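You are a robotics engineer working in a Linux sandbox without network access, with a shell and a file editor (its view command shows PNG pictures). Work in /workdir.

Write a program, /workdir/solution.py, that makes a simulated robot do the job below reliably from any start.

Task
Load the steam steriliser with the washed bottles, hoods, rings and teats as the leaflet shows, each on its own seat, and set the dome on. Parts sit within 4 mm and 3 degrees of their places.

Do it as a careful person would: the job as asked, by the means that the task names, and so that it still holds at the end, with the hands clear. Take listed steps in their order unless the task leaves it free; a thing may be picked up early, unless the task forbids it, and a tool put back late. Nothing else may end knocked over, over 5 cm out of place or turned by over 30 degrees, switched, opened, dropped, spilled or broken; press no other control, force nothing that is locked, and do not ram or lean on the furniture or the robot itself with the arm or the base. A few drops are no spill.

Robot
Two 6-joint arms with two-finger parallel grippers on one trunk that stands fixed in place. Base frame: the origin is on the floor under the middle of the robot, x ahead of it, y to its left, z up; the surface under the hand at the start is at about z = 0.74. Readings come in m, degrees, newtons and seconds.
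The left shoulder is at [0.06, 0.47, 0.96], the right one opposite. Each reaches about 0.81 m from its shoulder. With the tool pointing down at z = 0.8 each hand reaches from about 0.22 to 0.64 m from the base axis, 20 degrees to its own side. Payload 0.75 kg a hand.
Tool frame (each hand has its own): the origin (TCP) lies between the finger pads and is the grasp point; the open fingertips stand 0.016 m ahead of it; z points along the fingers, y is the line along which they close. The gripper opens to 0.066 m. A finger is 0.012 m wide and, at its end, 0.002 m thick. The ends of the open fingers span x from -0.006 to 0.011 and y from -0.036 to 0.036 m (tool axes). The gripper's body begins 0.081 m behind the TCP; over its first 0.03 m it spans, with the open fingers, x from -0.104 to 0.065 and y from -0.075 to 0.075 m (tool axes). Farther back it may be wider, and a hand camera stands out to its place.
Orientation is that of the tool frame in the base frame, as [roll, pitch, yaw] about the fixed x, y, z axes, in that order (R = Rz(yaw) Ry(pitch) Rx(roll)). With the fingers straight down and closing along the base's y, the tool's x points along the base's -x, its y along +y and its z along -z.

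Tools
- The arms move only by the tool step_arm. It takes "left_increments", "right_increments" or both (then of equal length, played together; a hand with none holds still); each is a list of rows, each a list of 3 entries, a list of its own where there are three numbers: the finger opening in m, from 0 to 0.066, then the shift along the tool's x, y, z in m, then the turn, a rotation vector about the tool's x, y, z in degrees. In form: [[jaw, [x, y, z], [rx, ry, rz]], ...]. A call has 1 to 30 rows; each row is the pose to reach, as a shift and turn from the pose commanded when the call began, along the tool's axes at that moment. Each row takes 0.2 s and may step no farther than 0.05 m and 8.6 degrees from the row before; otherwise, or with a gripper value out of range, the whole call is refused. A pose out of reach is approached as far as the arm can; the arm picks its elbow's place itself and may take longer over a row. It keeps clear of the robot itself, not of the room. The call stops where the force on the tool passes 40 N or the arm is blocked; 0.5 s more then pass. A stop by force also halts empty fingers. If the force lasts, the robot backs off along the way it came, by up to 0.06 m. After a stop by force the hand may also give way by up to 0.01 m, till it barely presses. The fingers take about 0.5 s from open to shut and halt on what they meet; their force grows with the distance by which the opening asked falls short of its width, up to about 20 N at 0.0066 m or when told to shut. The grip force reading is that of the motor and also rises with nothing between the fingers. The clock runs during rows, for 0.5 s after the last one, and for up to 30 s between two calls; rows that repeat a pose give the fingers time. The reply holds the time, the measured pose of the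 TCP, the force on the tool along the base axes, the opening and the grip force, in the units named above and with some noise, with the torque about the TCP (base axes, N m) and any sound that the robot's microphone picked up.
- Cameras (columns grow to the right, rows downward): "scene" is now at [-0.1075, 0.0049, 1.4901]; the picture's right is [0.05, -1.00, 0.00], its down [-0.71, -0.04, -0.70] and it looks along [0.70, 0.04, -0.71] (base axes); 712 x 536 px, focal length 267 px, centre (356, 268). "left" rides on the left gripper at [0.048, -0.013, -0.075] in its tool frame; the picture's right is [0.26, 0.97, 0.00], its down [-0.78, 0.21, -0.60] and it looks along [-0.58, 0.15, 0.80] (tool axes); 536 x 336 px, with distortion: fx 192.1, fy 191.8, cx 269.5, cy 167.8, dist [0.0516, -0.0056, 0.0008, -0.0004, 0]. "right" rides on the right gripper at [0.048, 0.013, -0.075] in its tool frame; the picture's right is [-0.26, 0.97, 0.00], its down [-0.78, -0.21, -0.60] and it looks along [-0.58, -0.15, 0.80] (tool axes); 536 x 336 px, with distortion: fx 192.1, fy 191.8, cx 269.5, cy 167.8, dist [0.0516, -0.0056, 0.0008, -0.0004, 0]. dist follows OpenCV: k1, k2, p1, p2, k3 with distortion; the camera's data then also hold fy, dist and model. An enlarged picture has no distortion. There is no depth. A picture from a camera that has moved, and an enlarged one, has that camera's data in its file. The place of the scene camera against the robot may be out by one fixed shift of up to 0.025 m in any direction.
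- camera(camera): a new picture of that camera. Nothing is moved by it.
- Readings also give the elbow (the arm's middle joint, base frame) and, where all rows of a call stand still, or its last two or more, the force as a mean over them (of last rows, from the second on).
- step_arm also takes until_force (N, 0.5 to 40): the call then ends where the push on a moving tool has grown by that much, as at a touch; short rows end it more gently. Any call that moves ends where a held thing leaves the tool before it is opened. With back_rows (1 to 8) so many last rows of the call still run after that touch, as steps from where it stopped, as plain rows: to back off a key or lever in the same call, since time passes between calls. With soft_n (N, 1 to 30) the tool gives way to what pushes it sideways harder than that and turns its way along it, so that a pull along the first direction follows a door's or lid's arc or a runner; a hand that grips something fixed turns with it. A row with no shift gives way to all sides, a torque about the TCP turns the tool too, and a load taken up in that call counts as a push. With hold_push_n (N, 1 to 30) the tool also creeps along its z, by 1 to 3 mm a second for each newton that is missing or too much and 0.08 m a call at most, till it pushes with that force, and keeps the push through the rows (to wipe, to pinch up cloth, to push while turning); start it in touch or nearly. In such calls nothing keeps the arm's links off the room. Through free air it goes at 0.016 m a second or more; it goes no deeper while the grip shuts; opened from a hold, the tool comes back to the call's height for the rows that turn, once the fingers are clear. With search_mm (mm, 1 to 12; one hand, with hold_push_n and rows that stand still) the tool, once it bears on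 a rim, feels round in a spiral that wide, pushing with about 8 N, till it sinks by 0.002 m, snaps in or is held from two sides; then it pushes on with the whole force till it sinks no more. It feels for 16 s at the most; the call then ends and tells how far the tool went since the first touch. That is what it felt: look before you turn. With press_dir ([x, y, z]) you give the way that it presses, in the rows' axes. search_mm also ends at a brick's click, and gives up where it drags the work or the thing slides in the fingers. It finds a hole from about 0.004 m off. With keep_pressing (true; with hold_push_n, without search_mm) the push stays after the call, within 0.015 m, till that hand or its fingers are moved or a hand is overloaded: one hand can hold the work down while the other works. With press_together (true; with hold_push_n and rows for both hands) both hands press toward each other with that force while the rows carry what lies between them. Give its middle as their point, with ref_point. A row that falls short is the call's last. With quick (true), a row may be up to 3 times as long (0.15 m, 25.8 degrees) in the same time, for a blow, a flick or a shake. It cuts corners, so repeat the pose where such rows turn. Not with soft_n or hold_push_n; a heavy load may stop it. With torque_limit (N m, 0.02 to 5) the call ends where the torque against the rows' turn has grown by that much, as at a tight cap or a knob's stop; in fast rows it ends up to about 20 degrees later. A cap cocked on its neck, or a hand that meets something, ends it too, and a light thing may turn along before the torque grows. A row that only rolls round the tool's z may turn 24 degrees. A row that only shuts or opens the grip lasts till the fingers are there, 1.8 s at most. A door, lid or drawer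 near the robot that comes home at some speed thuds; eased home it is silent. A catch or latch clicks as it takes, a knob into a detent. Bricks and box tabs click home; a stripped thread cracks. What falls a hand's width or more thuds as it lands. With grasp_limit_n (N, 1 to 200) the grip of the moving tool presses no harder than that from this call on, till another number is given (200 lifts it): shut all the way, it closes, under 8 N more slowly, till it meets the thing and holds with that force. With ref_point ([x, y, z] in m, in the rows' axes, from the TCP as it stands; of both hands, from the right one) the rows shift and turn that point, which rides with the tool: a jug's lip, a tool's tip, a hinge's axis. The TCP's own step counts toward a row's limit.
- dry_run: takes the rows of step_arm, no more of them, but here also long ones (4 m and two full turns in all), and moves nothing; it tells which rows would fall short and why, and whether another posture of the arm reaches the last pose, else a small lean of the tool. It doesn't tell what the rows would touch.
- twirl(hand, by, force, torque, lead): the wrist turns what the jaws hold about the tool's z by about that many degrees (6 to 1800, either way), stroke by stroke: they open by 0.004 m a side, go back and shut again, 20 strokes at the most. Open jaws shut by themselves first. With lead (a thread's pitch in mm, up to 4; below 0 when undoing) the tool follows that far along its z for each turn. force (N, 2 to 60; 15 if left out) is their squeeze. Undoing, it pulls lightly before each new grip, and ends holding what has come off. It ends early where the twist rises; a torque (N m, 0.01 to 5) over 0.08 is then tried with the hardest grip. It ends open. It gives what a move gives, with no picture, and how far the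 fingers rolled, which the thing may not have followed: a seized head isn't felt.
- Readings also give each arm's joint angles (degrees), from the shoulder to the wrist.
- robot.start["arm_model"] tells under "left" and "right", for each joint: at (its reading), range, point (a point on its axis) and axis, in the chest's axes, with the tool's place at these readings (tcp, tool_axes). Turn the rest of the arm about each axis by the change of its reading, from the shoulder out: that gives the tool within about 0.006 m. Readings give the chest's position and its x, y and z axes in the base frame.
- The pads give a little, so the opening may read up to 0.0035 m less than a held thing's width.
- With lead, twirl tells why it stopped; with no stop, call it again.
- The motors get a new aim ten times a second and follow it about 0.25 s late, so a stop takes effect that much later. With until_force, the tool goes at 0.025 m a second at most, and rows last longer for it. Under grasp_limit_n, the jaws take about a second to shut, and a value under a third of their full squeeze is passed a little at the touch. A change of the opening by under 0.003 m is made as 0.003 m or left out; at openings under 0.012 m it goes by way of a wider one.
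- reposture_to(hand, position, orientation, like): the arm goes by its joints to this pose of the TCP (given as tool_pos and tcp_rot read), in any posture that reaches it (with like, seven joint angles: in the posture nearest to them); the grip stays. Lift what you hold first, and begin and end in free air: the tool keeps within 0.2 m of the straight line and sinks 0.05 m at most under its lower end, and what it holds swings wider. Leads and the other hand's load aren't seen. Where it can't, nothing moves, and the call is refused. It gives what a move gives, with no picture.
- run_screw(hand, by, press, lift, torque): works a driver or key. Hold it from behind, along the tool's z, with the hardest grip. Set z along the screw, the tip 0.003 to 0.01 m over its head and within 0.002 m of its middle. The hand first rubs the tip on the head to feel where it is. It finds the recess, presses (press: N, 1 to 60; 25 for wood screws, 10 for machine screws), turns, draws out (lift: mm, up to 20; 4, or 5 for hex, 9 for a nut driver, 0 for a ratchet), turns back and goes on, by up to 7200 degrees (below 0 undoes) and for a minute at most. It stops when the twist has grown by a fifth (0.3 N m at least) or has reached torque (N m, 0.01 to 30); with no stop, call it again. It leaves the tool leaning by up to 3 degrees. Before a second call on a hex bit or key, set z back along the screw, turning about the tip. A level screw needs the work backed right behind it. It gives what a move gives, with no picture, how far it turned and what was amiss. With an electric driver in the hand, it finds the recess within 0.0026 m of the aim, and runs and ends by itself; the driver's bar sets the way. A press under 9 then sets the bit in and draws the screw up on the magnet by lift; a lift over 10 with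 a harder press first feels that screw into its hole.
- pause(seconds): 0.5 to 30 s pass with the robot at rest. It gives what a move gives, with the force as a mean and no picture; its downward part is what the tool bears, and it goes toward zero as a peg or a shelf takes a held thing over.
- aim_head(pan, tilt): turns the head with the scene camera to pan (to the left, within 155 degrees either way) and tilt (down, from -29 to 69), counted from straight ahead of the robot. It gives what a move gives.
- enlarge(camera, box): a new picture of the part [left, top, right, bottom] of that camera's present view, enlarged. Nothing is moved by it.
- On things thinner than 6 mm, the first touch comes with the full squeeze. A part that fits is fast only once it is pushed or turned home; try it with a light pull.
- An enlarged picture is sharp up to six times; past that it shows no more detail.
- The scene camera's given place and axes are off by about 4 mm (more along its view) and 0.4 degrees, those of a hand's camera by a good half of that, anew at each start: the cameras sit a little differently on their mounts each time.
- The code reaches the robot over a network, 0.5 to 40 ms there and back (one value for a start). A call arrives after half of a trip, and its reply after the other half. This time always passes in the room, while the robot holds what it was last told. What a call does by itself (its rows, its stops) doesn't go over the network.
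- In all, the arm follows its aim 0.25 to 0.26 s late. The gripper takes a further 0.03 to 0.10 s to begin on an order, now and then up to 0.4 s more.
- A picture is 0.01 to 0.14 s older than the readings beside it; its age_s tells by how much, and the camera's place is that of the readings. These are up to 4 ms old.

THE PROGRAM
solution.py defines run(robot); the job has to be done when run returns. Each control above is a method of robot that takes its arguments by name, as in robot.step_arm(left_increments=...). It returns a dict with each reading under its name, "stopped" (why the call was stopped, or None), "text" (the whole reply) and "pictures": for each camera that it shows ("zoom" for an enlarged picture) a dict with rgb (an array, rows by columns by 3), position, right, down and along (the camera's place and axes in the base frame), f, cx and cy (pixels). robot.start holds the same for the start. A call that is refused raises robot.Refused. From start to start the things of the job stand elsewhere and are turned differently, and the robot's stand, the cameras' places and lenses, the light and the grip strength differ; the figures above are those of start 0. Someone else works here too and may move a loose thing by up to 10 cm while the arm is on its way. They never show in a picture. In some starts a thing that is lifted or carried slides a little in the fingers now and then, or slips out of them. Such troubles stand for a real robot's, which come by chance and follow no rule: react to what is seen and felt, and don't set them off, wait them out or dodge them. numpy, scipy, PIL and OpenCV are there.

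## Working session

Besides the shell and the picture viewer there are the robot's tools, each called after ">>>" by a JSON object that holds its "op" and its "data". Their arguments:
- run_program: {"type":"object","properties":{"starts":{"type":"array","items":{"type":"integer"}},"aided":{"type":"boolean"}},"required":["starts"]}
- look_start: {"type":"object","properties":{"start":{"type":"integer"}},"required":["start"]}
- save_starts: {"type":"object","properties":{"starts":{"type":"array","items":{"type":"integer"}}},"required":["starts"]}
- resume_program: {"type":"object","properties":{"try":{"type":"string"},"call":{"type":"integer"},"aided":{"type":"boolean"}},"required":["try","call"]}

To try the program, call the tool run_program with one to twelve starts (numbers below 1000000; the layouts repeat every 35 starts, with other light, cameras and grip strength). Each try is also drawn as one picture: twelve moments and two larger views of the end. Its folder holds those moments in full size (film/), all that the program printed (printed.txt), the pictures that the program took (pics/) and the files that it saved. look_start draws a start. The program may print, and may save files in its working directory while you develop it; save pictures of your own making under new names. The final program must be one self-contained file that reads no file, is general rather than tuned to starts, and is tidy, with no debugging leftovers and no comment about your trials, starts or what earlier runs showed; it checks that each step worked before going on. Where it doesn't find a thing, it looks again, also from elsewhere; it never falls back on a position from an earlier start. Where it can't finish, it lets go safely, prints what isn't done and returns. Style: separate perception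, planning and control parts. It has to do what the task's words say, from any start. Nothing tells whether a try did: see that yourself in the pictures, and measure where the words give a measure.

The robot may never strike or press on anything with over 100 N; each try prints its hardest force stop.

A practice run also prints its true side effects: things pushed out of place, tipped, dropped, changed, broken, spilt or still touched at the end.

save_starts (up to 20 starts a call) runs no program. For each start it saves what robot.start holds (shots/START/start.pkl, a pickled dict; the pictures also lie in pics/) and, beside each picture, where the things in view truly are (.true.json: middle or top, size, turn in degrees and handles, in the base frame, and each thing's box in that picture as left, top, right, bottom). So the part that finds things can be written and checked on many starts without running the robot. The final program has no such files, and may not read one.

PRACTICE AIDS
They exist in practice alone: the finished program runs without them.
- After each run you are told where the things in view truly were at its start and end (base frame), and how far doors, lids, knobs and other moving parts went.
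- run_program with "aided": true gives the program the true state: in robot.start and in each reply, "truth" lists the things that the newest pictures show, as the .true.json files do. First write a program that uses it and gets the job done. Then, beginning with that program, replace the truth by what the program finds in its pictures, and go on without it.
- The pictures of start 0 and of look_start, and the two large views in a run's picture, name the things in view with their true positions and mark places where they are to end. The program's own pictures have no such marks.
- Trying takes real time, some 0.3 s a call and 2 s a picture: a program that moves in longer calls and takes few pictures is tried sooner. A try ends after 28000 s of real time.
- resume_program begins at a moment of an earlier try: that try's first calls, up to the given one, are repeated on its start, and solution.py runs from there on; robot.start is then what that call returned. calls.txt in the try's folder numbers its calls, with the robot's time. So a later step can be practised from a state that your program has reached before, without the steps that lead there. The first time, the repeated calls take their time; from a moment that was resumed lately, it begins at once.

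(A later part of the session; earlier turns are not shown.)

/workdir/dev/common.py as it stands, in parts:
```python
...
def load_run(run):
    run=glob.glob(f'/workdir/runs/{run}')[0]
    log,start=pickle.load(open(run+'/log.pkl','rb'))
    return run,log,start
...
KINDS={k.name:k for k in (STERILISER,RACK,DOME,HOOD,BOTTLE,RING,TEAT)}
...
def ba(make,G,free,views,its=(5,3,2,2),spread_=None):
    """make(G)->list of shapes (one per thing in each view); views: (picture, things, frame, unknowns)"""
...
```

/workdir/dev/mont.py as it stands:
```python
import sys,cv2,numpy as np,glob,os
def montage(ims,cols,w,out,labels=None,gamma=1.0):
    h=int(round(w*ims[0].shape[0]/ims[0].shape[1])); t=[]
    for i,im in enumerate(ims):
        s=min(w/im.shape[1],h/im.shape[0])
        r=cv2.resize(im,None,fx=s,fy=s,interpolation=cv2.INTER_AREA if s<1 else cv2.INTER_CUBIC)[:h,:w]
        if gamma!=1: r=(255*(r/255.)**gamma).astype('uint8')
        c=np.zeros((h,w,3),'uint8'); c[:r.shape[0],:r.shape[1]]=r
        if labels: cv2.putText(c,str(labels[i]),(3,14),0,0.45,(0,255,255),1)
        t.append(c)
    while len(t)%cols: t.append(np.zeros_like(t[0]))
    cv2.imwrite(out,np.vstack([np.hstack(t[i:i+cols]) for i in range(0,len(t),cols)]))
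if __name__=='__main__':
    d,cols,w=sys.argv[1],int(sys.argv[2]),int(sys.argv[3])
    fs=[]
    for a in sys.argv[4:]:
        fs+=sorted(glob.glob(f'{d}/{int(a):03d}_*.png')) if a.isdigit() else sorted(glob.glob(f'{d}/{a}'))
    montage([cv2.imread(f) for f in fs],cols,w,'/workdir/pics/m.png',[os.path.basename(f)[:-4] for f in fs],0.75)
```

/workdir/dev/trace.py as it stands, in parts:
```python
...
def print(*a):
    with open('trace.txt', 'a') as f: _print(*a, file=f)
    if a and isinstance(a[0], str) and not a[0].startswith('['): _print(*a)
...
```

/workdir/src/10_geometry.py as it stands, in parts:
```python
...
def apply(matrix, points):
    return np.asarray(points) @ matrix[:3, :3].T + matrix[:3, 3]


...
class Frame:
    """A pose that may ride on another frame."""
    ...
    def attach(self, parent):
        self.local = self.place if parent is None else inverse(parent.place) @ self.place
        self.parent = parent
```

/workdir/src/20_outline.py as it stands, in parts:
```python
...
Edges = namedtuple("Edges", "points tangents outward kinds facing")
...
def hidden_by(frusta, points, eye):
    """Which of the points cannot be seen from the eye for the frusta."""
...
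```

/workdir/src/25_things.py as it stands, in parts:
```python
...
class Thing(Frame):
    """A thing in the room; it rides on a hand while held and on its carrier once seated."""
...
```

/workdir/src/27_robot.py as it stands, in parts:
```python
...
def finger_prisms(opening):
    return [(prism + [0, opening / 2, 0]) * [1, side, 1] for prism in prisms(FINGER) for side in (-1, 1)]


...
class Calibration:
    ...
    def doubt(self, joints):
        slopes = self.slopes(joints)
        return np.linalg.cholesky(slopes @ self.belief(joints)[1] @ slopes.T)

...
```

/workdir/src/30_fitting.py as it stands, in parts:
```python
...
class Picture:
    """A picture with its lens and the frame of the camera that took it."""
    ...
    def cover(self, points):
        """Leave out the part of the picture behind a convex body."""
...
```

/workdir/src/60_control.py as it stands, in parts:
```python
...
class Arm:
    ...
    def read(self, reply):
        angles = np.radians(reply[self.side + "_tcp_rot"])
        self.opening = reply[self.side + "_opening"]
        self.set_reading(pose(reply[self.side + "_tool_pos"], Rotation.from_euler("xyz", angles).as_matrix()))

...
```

View /workdir/pics/m_rack0.png

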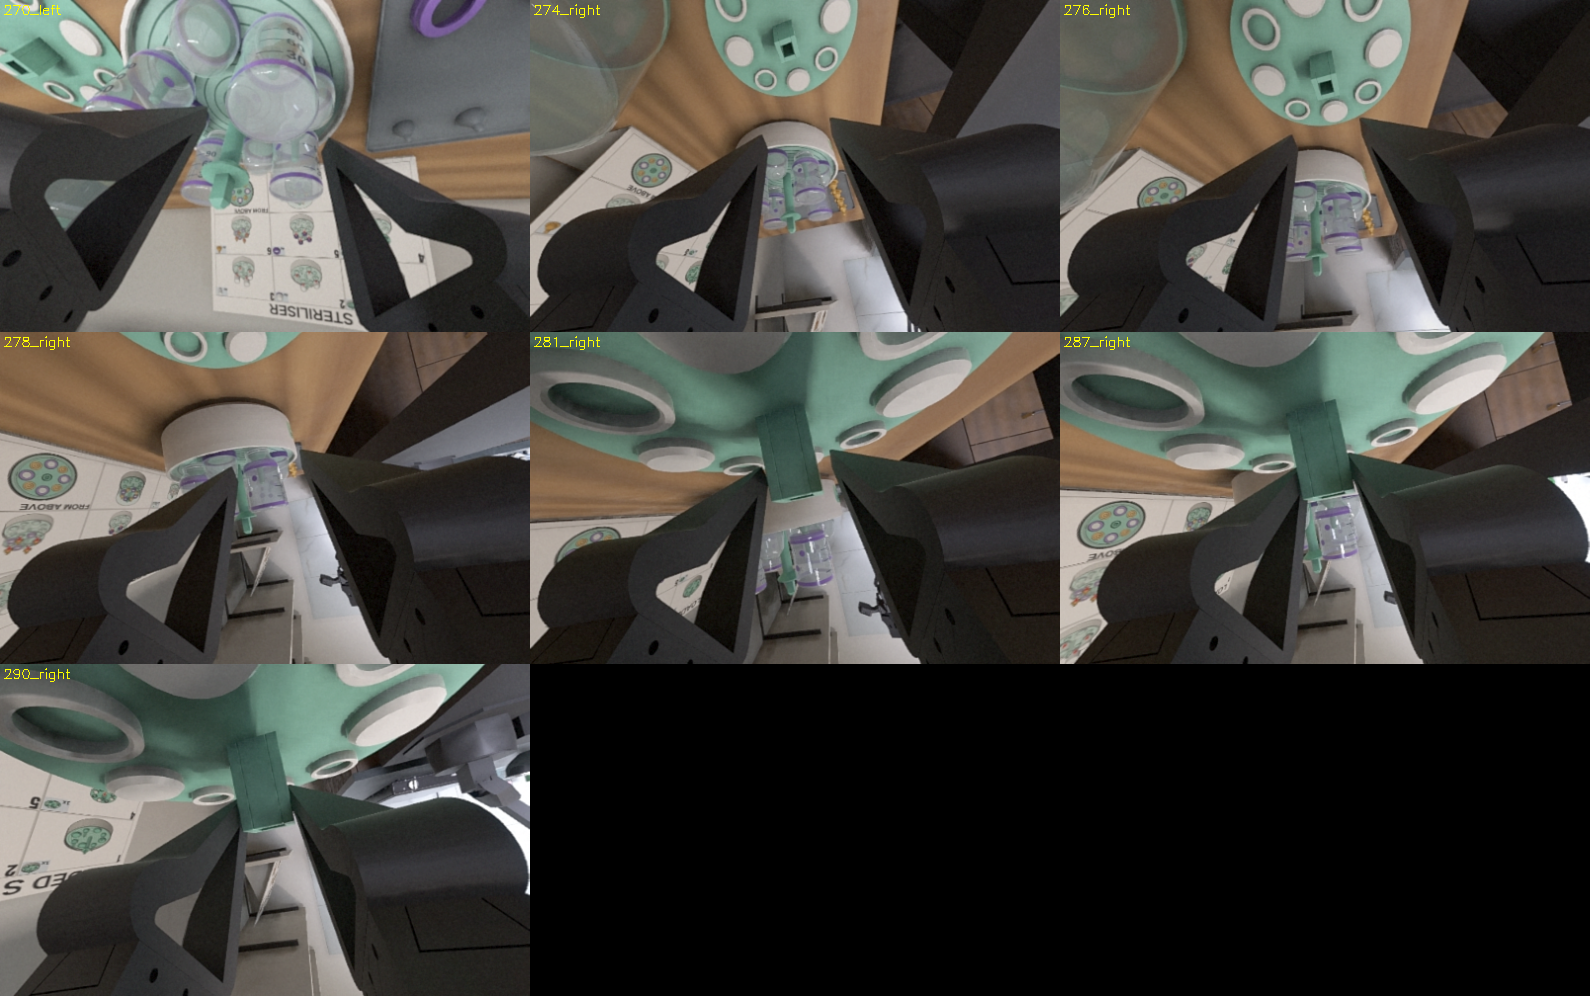

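```bash
cd /workdir && tac runs/011_start3/trace.txt | sed '/PICK teat/{x;s/^/x/;/xx/{x;q};x}' | tac | head -75; cat runs/011_start3/printed.txt | tail -5; tail -3 runs/011_start3/calls.txt
```

```text
[460 553s] PICK teat left tilt 0 yaws -20 -50 (0.271 0.287 0.744) -> (0.417 0.143 0.904)
[461 559s]   travel l True sigma 1.1 left (-2.3 0.4 -6.4 0.0 0.1 -0.1)
[462 559s]   orient l True sup 0.75 n 100 chi 0.7 (-0.4 -0.6 0.0 0.0 0.0 -0.1) sd (0.3 0.6 0.5 0.1 0.2 0.1)
[462 559s]   refit teat  True sup 0.81 n 79 chi 0.4 (-0.4 -1.1 0.0 0.0 0.0 0.0) sd (0.3 0.2)
[463 561s]   travel l True sigma 0.9 left (-1.6 0.3 -23.0 0.3 0.2 -0.2)
[464 561s]   orient l True sup 0.74 n 39 chi 0.9 (0.1 0.2 -0.1 0.1 0.0 -0.1) sd (0.3 0.5 0.4 0.1 0.2 0.1)
[465 562s]   bring 1 calls, z 54.9 left (-0.1 -0.1 -0.0 -0.0 -0.1 -0.2) F [3.8, -3.2, -3.9] jaw 36.1
[466 564s]   bring 1 calls, z 32.0 left (0.6 1.0 -0.2 -0.2 -0.3 0.0) F [-0.1, -0.5, 2.5] jaw 36.1
[467 564s]   orient l False sup 0.00 n 0 chi 0.0 (0.0 0.0 0.0 0.0 0.0 0.0) sd (0.6 0.7 0.6 0.2 0.2 0.2)
[467 564s]   refit teat  True sup 0.68 n 65 chi 0.4 (0.1 0.6 0.0 0.0 0.0 0.0) sd (0.1 0.1)
[469 566s]   bring 2 calls, z 32.0 left (-0.1 0.5 -1.3 0.2 0.2 -0.3) F [-1.0, 0.0, 0.9] jaw 36.1
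[470 568s]   jaw 0 {'grasp_limit_n': 8} -> 0.0205 6.4
[472 569s]   orient l False sup 0.86 n 12 chi 0.5 (0.1 -0.1 -0.1 -0.0 -0.0 -0.0) sd (0.4 0.6 0.5 0.2 0.2 0.1)
[472 569s]   refit teat held True sup 0.59 n 30 chi 0.9 (1.1 0.4 -0.5 0.1 -0.0 0.0) sd (0.4 0.6 1.0 0.9 1.1)
[472 569s] PUT teat grip error (-1.5 1.0 1.0 -0.3 0.1 -0.0)
[473 574s]   travel l True sigma 1.0 left (2.8 0.3 -26.6 -0.1 -0.5 0.2)
[474 574s]   orient l True sup 0.50 n 169 chi 2.4 (-0.9 0.1 -0.2 0.1 -0.1 0.4) sd (0.2 0.2 0.2 0.1 0.1 0.1)
[474 574s]   refit teat held True sup 0.54 n 27 chi 0.6 (0.7 0.1 -0.4 0.2 -0.5 -0.0) sd (0.4 0.5 1.0 0.8 1.1)
[475 575s]   bring 1 calls, z 190.2 left (-1.7 -0.8 0.3 -0.0 0.4 0.3) F [-4.0, 3.7, 0.2] jaw 19.8
[479 579s]   bring 4 calls, z 170.2 left (0.4 0.2 -0.4 0.0 -0.1 -0.1) F [4.3, -5.1, -0.4] jaw 19.8
[480 579s]   orient l True sup 0.54 n 132 chi 0.5 (-0.0 0.0 0.1 0.0 -0.0 0.1) sd (0.1 0.2 0.2 0.1 0.1 0.1)
[480 579s]   refit teat held True sup 0.53 n 26 chi 0.3 (0.2 -0.0 -0.1 0.2 -0.4 0.0) sd (0.4 0.5 1.0 0.8 1.1)
[481 581s]   bring 1 calls, z 165.2 left (0.3 -0.5 0.1 -0.1 0.1 -0.2) F [1.2, -1.1, 2.8] jaw 19.8
[482 581s]   orient l True sup 0.63 n 145 chi 0.9 (-0.1 0.3 0.0 -0.0 0.0 0.0) sd (0.1 0.1 0.2 0.1 0.1 0.1)
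[482 581s]   refit teat held True sup 0.60 n 30 chi 0.5 (0.4 0.5 -0.2 0.5 -0.3 0.0) sd (0.4 0.5 1.1 0.8 1.1)
[486 584s]   bring 4 calls, z 165.2 left (-0.2 -0.5 0.5 0.1 -0.1 -0.1) F [7.5, -5.0, -0.4] jaw 19.8
[487 584s]   orient l True sup 0.66 n 154 chi 0.9 (-0.1 0.2 0.2 -0.0 0.0 0.0) sd (0.1 0.1 0.2 0.1 0.1 0.1)
[487 584s]   refit teat held True sup 0.56 n 28 chi 0.3 (0.2 0.1 -0.0 0.5 -0.3 0.0) sd (0.4 0.5 1.1 0.8 1.0)
[488 586s]   jaw 0.0364 {} -> 0.0367 0.1
[489 586s]   orient l True sup 0.66 n 156 chi 0.5 (-0.0 -0.0 0.1 -0.0 -0.0 0.0) sd (0.1 0.1 0.2 0.1 0.1 0.1)
[489 586s]   refit teat  True sup 0.76 n 73 chi 0.7 (-0.8 -0.3 -0.3 0.6 -0.3 0.0) sd (0.2 0.2 0.4 0.4 0.5)
[490 587s]   travel l True sigma 0.4 left (0.6 1.0 -17.8 0.1 0.2 0.1)
[491 587s]   orient l True sup 0.62 n 196 chi 0.6 (0.0 -0.1 0.2 -0.0 -0.0 0.0) sd (0.1 0.1 0.2 0.1 0.1 0.1)
[491 587s]   refit teat  True sup 0.75 n 80 chi 0.8 (-1.0 -0.3 0.2 0.5 -0.5 -0.0) sd (0.2 0.2 0.5 0.5 0.6)
[491 587s] PICK teat left tilt 10 yaws -90 -130 (0.270 0.434 0.744) -> (0.325 0.143 0.904)
[492 593s]   travel l True sigma 1.1 left (-1.2 3.8 -4.6 0.6 -0.2 0.0)
[493 593s]   orient l True sup 0.64 n 205 chi 0.4 (0.1 0.3 -0.2 0.0 -0.1 0.0) sd (0.9 1.0 0.8 0.1 0.1 0.1)
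[493 593s]   refit teat  True sup 0.83 n 76 chi 0.2 (0.2 -0.5 0.0 0.0 0.0 0.0) sd (0.2 0.3)
[494 595s]   travel l True sigma 1.1 left (0.0 0.8 -22.7 0.1 0.1 0.2)
[495 595s]   orient l True sup 0.67 n 157 chi 0.5 (-0.1 0.1 0.3 -0.0 -0.1 -0.0) sd (0.8 1.0 0.6 0.1 0.1 0.1)
[496 596s]   bring 1 calls, z 55.4 left (-1.6 0.3 -0.7 0.2 0.2 -0.2) F [-2.2, -0.4, 1.5] jaw 36.7
[498 599s]   bring 2 calls, z 32.4 left (-0.2 0.2 -0.3 0.1 -0.0 -0.0) F [0.6, -1.0, 1.6] jaw 36.7
[499 599s]   orient l True sup 0.59 n 89 chi 0.5 (-0.2 0.0 -0.3 0.0 0.0 -0.0) sd (0.9 1.0 0.7 0.1 0.1 0.2)
[499 599s]   refit teat  True sup 0.78 n 72 chi 0.7 (-0.5 0.9 0.0 0.0 0.0 0.0) sd (0.1 0.1)
[500 600s]   bring 1 calls, z 32.4 left (-0.3 -0.6 0.1 -0.0 0.1 -0.0) F [3.9, -0.5, -2.8] jaw 36.7
[501 603s]   jaw 0 {'grasp_limit_n': 8} -> 0.0205 6.5
[503 604s]   orient l True sup 0.63 n 103 chi 0.3 (0.0 0.0 -0.1 -0.0 0.0 0.0) sd (0.9 1.0 0.6 0.1 0.1 0.2)
[503 604s]   refit teat held False sup 0.39 n 23 chi 0.6 (-0.8 -0.1 -0.5 -0.3 0.2 -0.0) sd (0.7 0.5 0.9 1.3 1.1)
Traceback (most recent call last):
  File "solution.py", line 1428, in run
    try: _run(robot)
         ~~~~^^^^^^^
  File "solution.py", line 1316, in run
    Job(robot).run()
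    ~~~~~~~~~~~~~~^^
  File "solution.py", line 1306, in run
    self.pick(move)
    ~~~~~~~~~^^^^^^
  File "solution.py", line 1380, in <lambda>
    old = getattr(cls, name); setattr(cls, name, lambda *a, **k: f(old, *a, **k))
                                                                 ~^^^^^^^^^^^^^^
  File "solution.py", line 1420, in _
    return old(self, move)
  File "solution.py", line 1266, in pick
    self.check_grip(arm, self.eyes.look(arm))
    ~~~~~~~~~~~~~~~^^^^^^^^^^^^^^^^^^^^^^^^^^
  File "solution.py", line 1270, in check_grip
    raise Setback(f"the {arm.held.kind.name} is not seen in the hand")
<run_path>.Setback: the teat is not seen in the hand

END [503 604s] real 677
  File "solution.py", line 1270, in check_grip
    raise Setback(f"the {arm.held.kind.name} is not seen in the hand")
<run_path>.Setback: the teat is not seen in the hand

END [503 604s] real 677
501 602.6 s step_arm
502 604.1 s step_arm
503 604.1 s camera
```

```bash
cd /workdir && python3 - <<'E'
import cv2,numpy as np
ims=[cv2.imread(f'runs/011_start3/v{n}.jpg') for n in (467,472,482,489,499,503)]
ims=[cv2.resize(i[60:400,230:600],None,fx=1.4,fy=1.4,interpolation=cv2.INTER_CUBIC) for i in ims]
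cv2.imwrite('pics/m.png',np.vstack([np.hstack(ims[:3]),np.hstack(ims[3:])]))
E
```

```text
(no output)
```

View /workdir/pics/m.png

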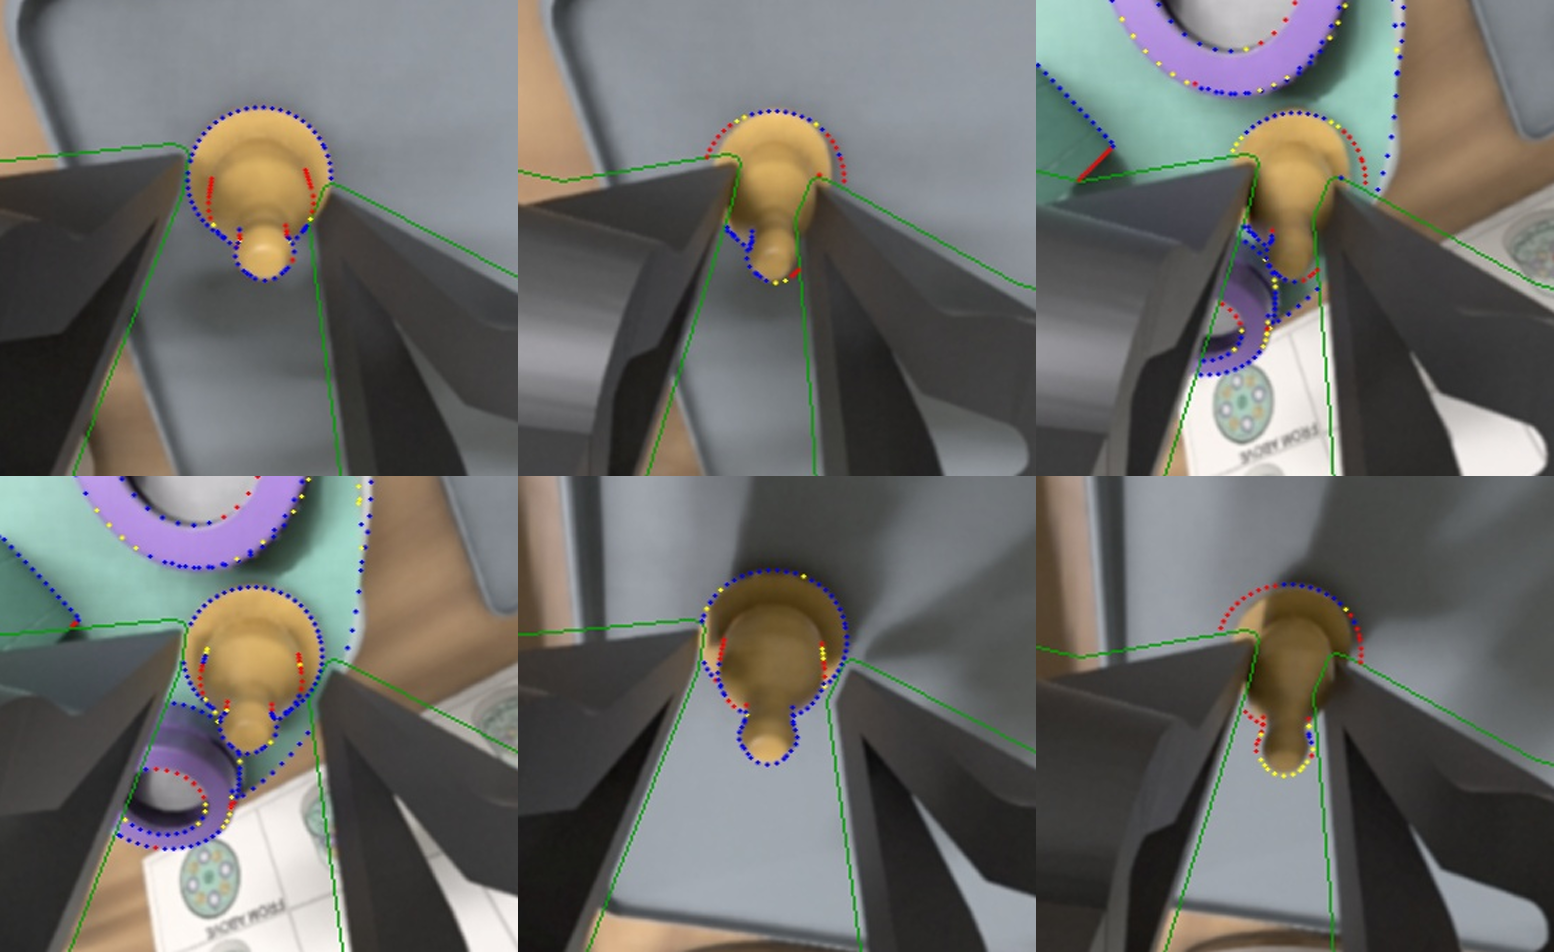

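```bash
cd /workdir && grep "jaw 0 " runs/011_start3/trace.txt | awk '{print $(NF-1),$NF}' | tr '\n' ';'; cat > dev/q1.py <<'E'
exec(open('dev/common.py').read())
run,log,start=load_run('011_start3')
def pic_for(n):
    # picture files are numbered in call order; find by counting picture calls
    calls=[e for e in log if e[0]=='call' and e[4].get('pictures') and e[2] in('camera','enlarge')]
    files=sorted(f for f in glob.glob(run+'/pics/*.png'))
    return calls,files
calls,files=pic_for(0); print(len(calls),len(files),files[:5],[c[1] for c in calls[:3]])
print([ (c[1],os.path.basename(f)) for c,f in list(zip(calls[::-1],files[::-1]))[:4]])
E
python3 dev/q1.py
```

```text
0.0486 8.6;0.0475 9.8;0.0475 9.6;0.0488 8.7;0.0517 11.4;0.0508 12.4;0.051 12.2;0.0508 12.3;0.0233 26.0;0.0451 9.9;0.0451 9.8;0.0458 9.8;0.0451 10.3;0.0211 6.5;0.0207 6.1;0.0205 6.4;0.0205 6.5;174 177 ['/workdir/runs/011_start3/pics/000_left.png', '/workdir/runs/011_start3/pics/000_right.png', '/workdir/runs/011_start3/pics/000_scene.png', '/workdir/runs/011_start3/pics/004_zoom.png', '/workdir/runs/011_start3/pics/005_zoom.png'] [3, 4, 5]
[(503, '549_left.png'), (499, '544_left.png'), (495, '540_left.png'), (493, '538_left.png')]
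```

```bash
cd /workdir && cat >> dev/common.py <<'E'
def pic_files(run,log):
    calls=[e for e in log if e[0]=='call' and e[2] in('camera','enlarge')]
    files=sorted((f for f in glob.glob(run+'/pics/*.png') if not os.path.basename(f).startswith('000')),key=lambda f:int(os.path.basename(f).split('_')[0]))
    return {c[1]:(c,f) for c,f in zip(calls,files)}
def data_of(entry):
    c,f=entry; (k,d),=c[4]['pictures'].items()
    return {**d,'rgb':cv2.imread(f)[:,:,::-1].copy()}
def restore(snap,entry):
    """things, tools, picture of a logged state"""
    side=entry[0][3]['camera']; tools={s:Frame(v[0].copy()) for s,v in snap['arms'].items()}
    things=[]
    for n,p,par in snap['things']:
        t=Thing(KINDS[n],p.copy())
        if par: t.attach(tools[par[0]])
        things.append(t)
    pic=Picture(data_of(entry),Frame(snap['arms'][side][1].copy(),tools[side]))
    for prism in finger_prisms(snap['arms'][side][3]): pic.cover(apply(tools[side].place,prism.reshape(-1,3)))
    return things,tools,pic
E
cat > dev/q1.py <<'E'
exec(open('dev/common.py').read())
run,log,start=load_run('011_start3'); P=pic_files(run,log)
class Sq:
    def __init__(s,shape,k): s.s=shape; s.k=np.array(k); s.opaque=np.zeros((0,7)); s.body=shape.body; s.middle=shape.middle; s.radius=shape.radius
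    def edges(s,eye):
        e=s.s.edges(eye/s.k); f=e.facing&~hidden_by(s.s.opaque,e.points,eye/s.k)
        return Edges(e.points*s.k,e.tangents*s.k,e.outward,e.kinds,f)
for name in ('teat','ring','hood','bottle'):
    views=[]; op=[]
    for e in log:
        if e[0]=='state' and e[2]=='refit' and e[1] in P and any(n==name and par for n,p,par in e[3]['things']):
            things,tools,pic=restore(e[3],P[e[1]]); h=[t for t in things if t.parent][0]
            views.append((pic,[h],[h],h,doubt(1.5,1.5,2))); op.append(e[3]['arms']['left'][3])
    views=views[::2]; w=KINDS[name].handling.width
    print(name,len(views),np.mean(op)*1000/w)
    G=dict(x=0.,y=(np.mean(op)*1000/w-1)*100,z=0.)
    ba(lambda G:{name:Sq(KINDS[name].shape,[1+G['x']/100,1+G['y']/100,1+G['z']/100])},G,['x','y','z'],views,its=(5,4,3,3,2,2,2))
E
python3 dev/q1.py
```

```text
teat 10 0.8168032786885244
rms,support [0.2761 0.8458]
x=0.77(0.62), y=-15.33(0.52), z=1.66(1.12)
ring 9 0.9729285262492093
rms,support [0.2677 0.8332]
x=-0.22(0.80), y=-0.77(0.60), z=0.94(1.79)
hood 9 0.9822328931572628
rms,support [0.287  0.6491]
x=-0.33(1.04), y=-1.20(0.54), z=4.74(1.62)
bottle 11 0.9623499142367066
rms,support [0.2833 0.779 ]
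x=2.66(1.64), y=-0.59(0.82), z=2.00(0.82)
```

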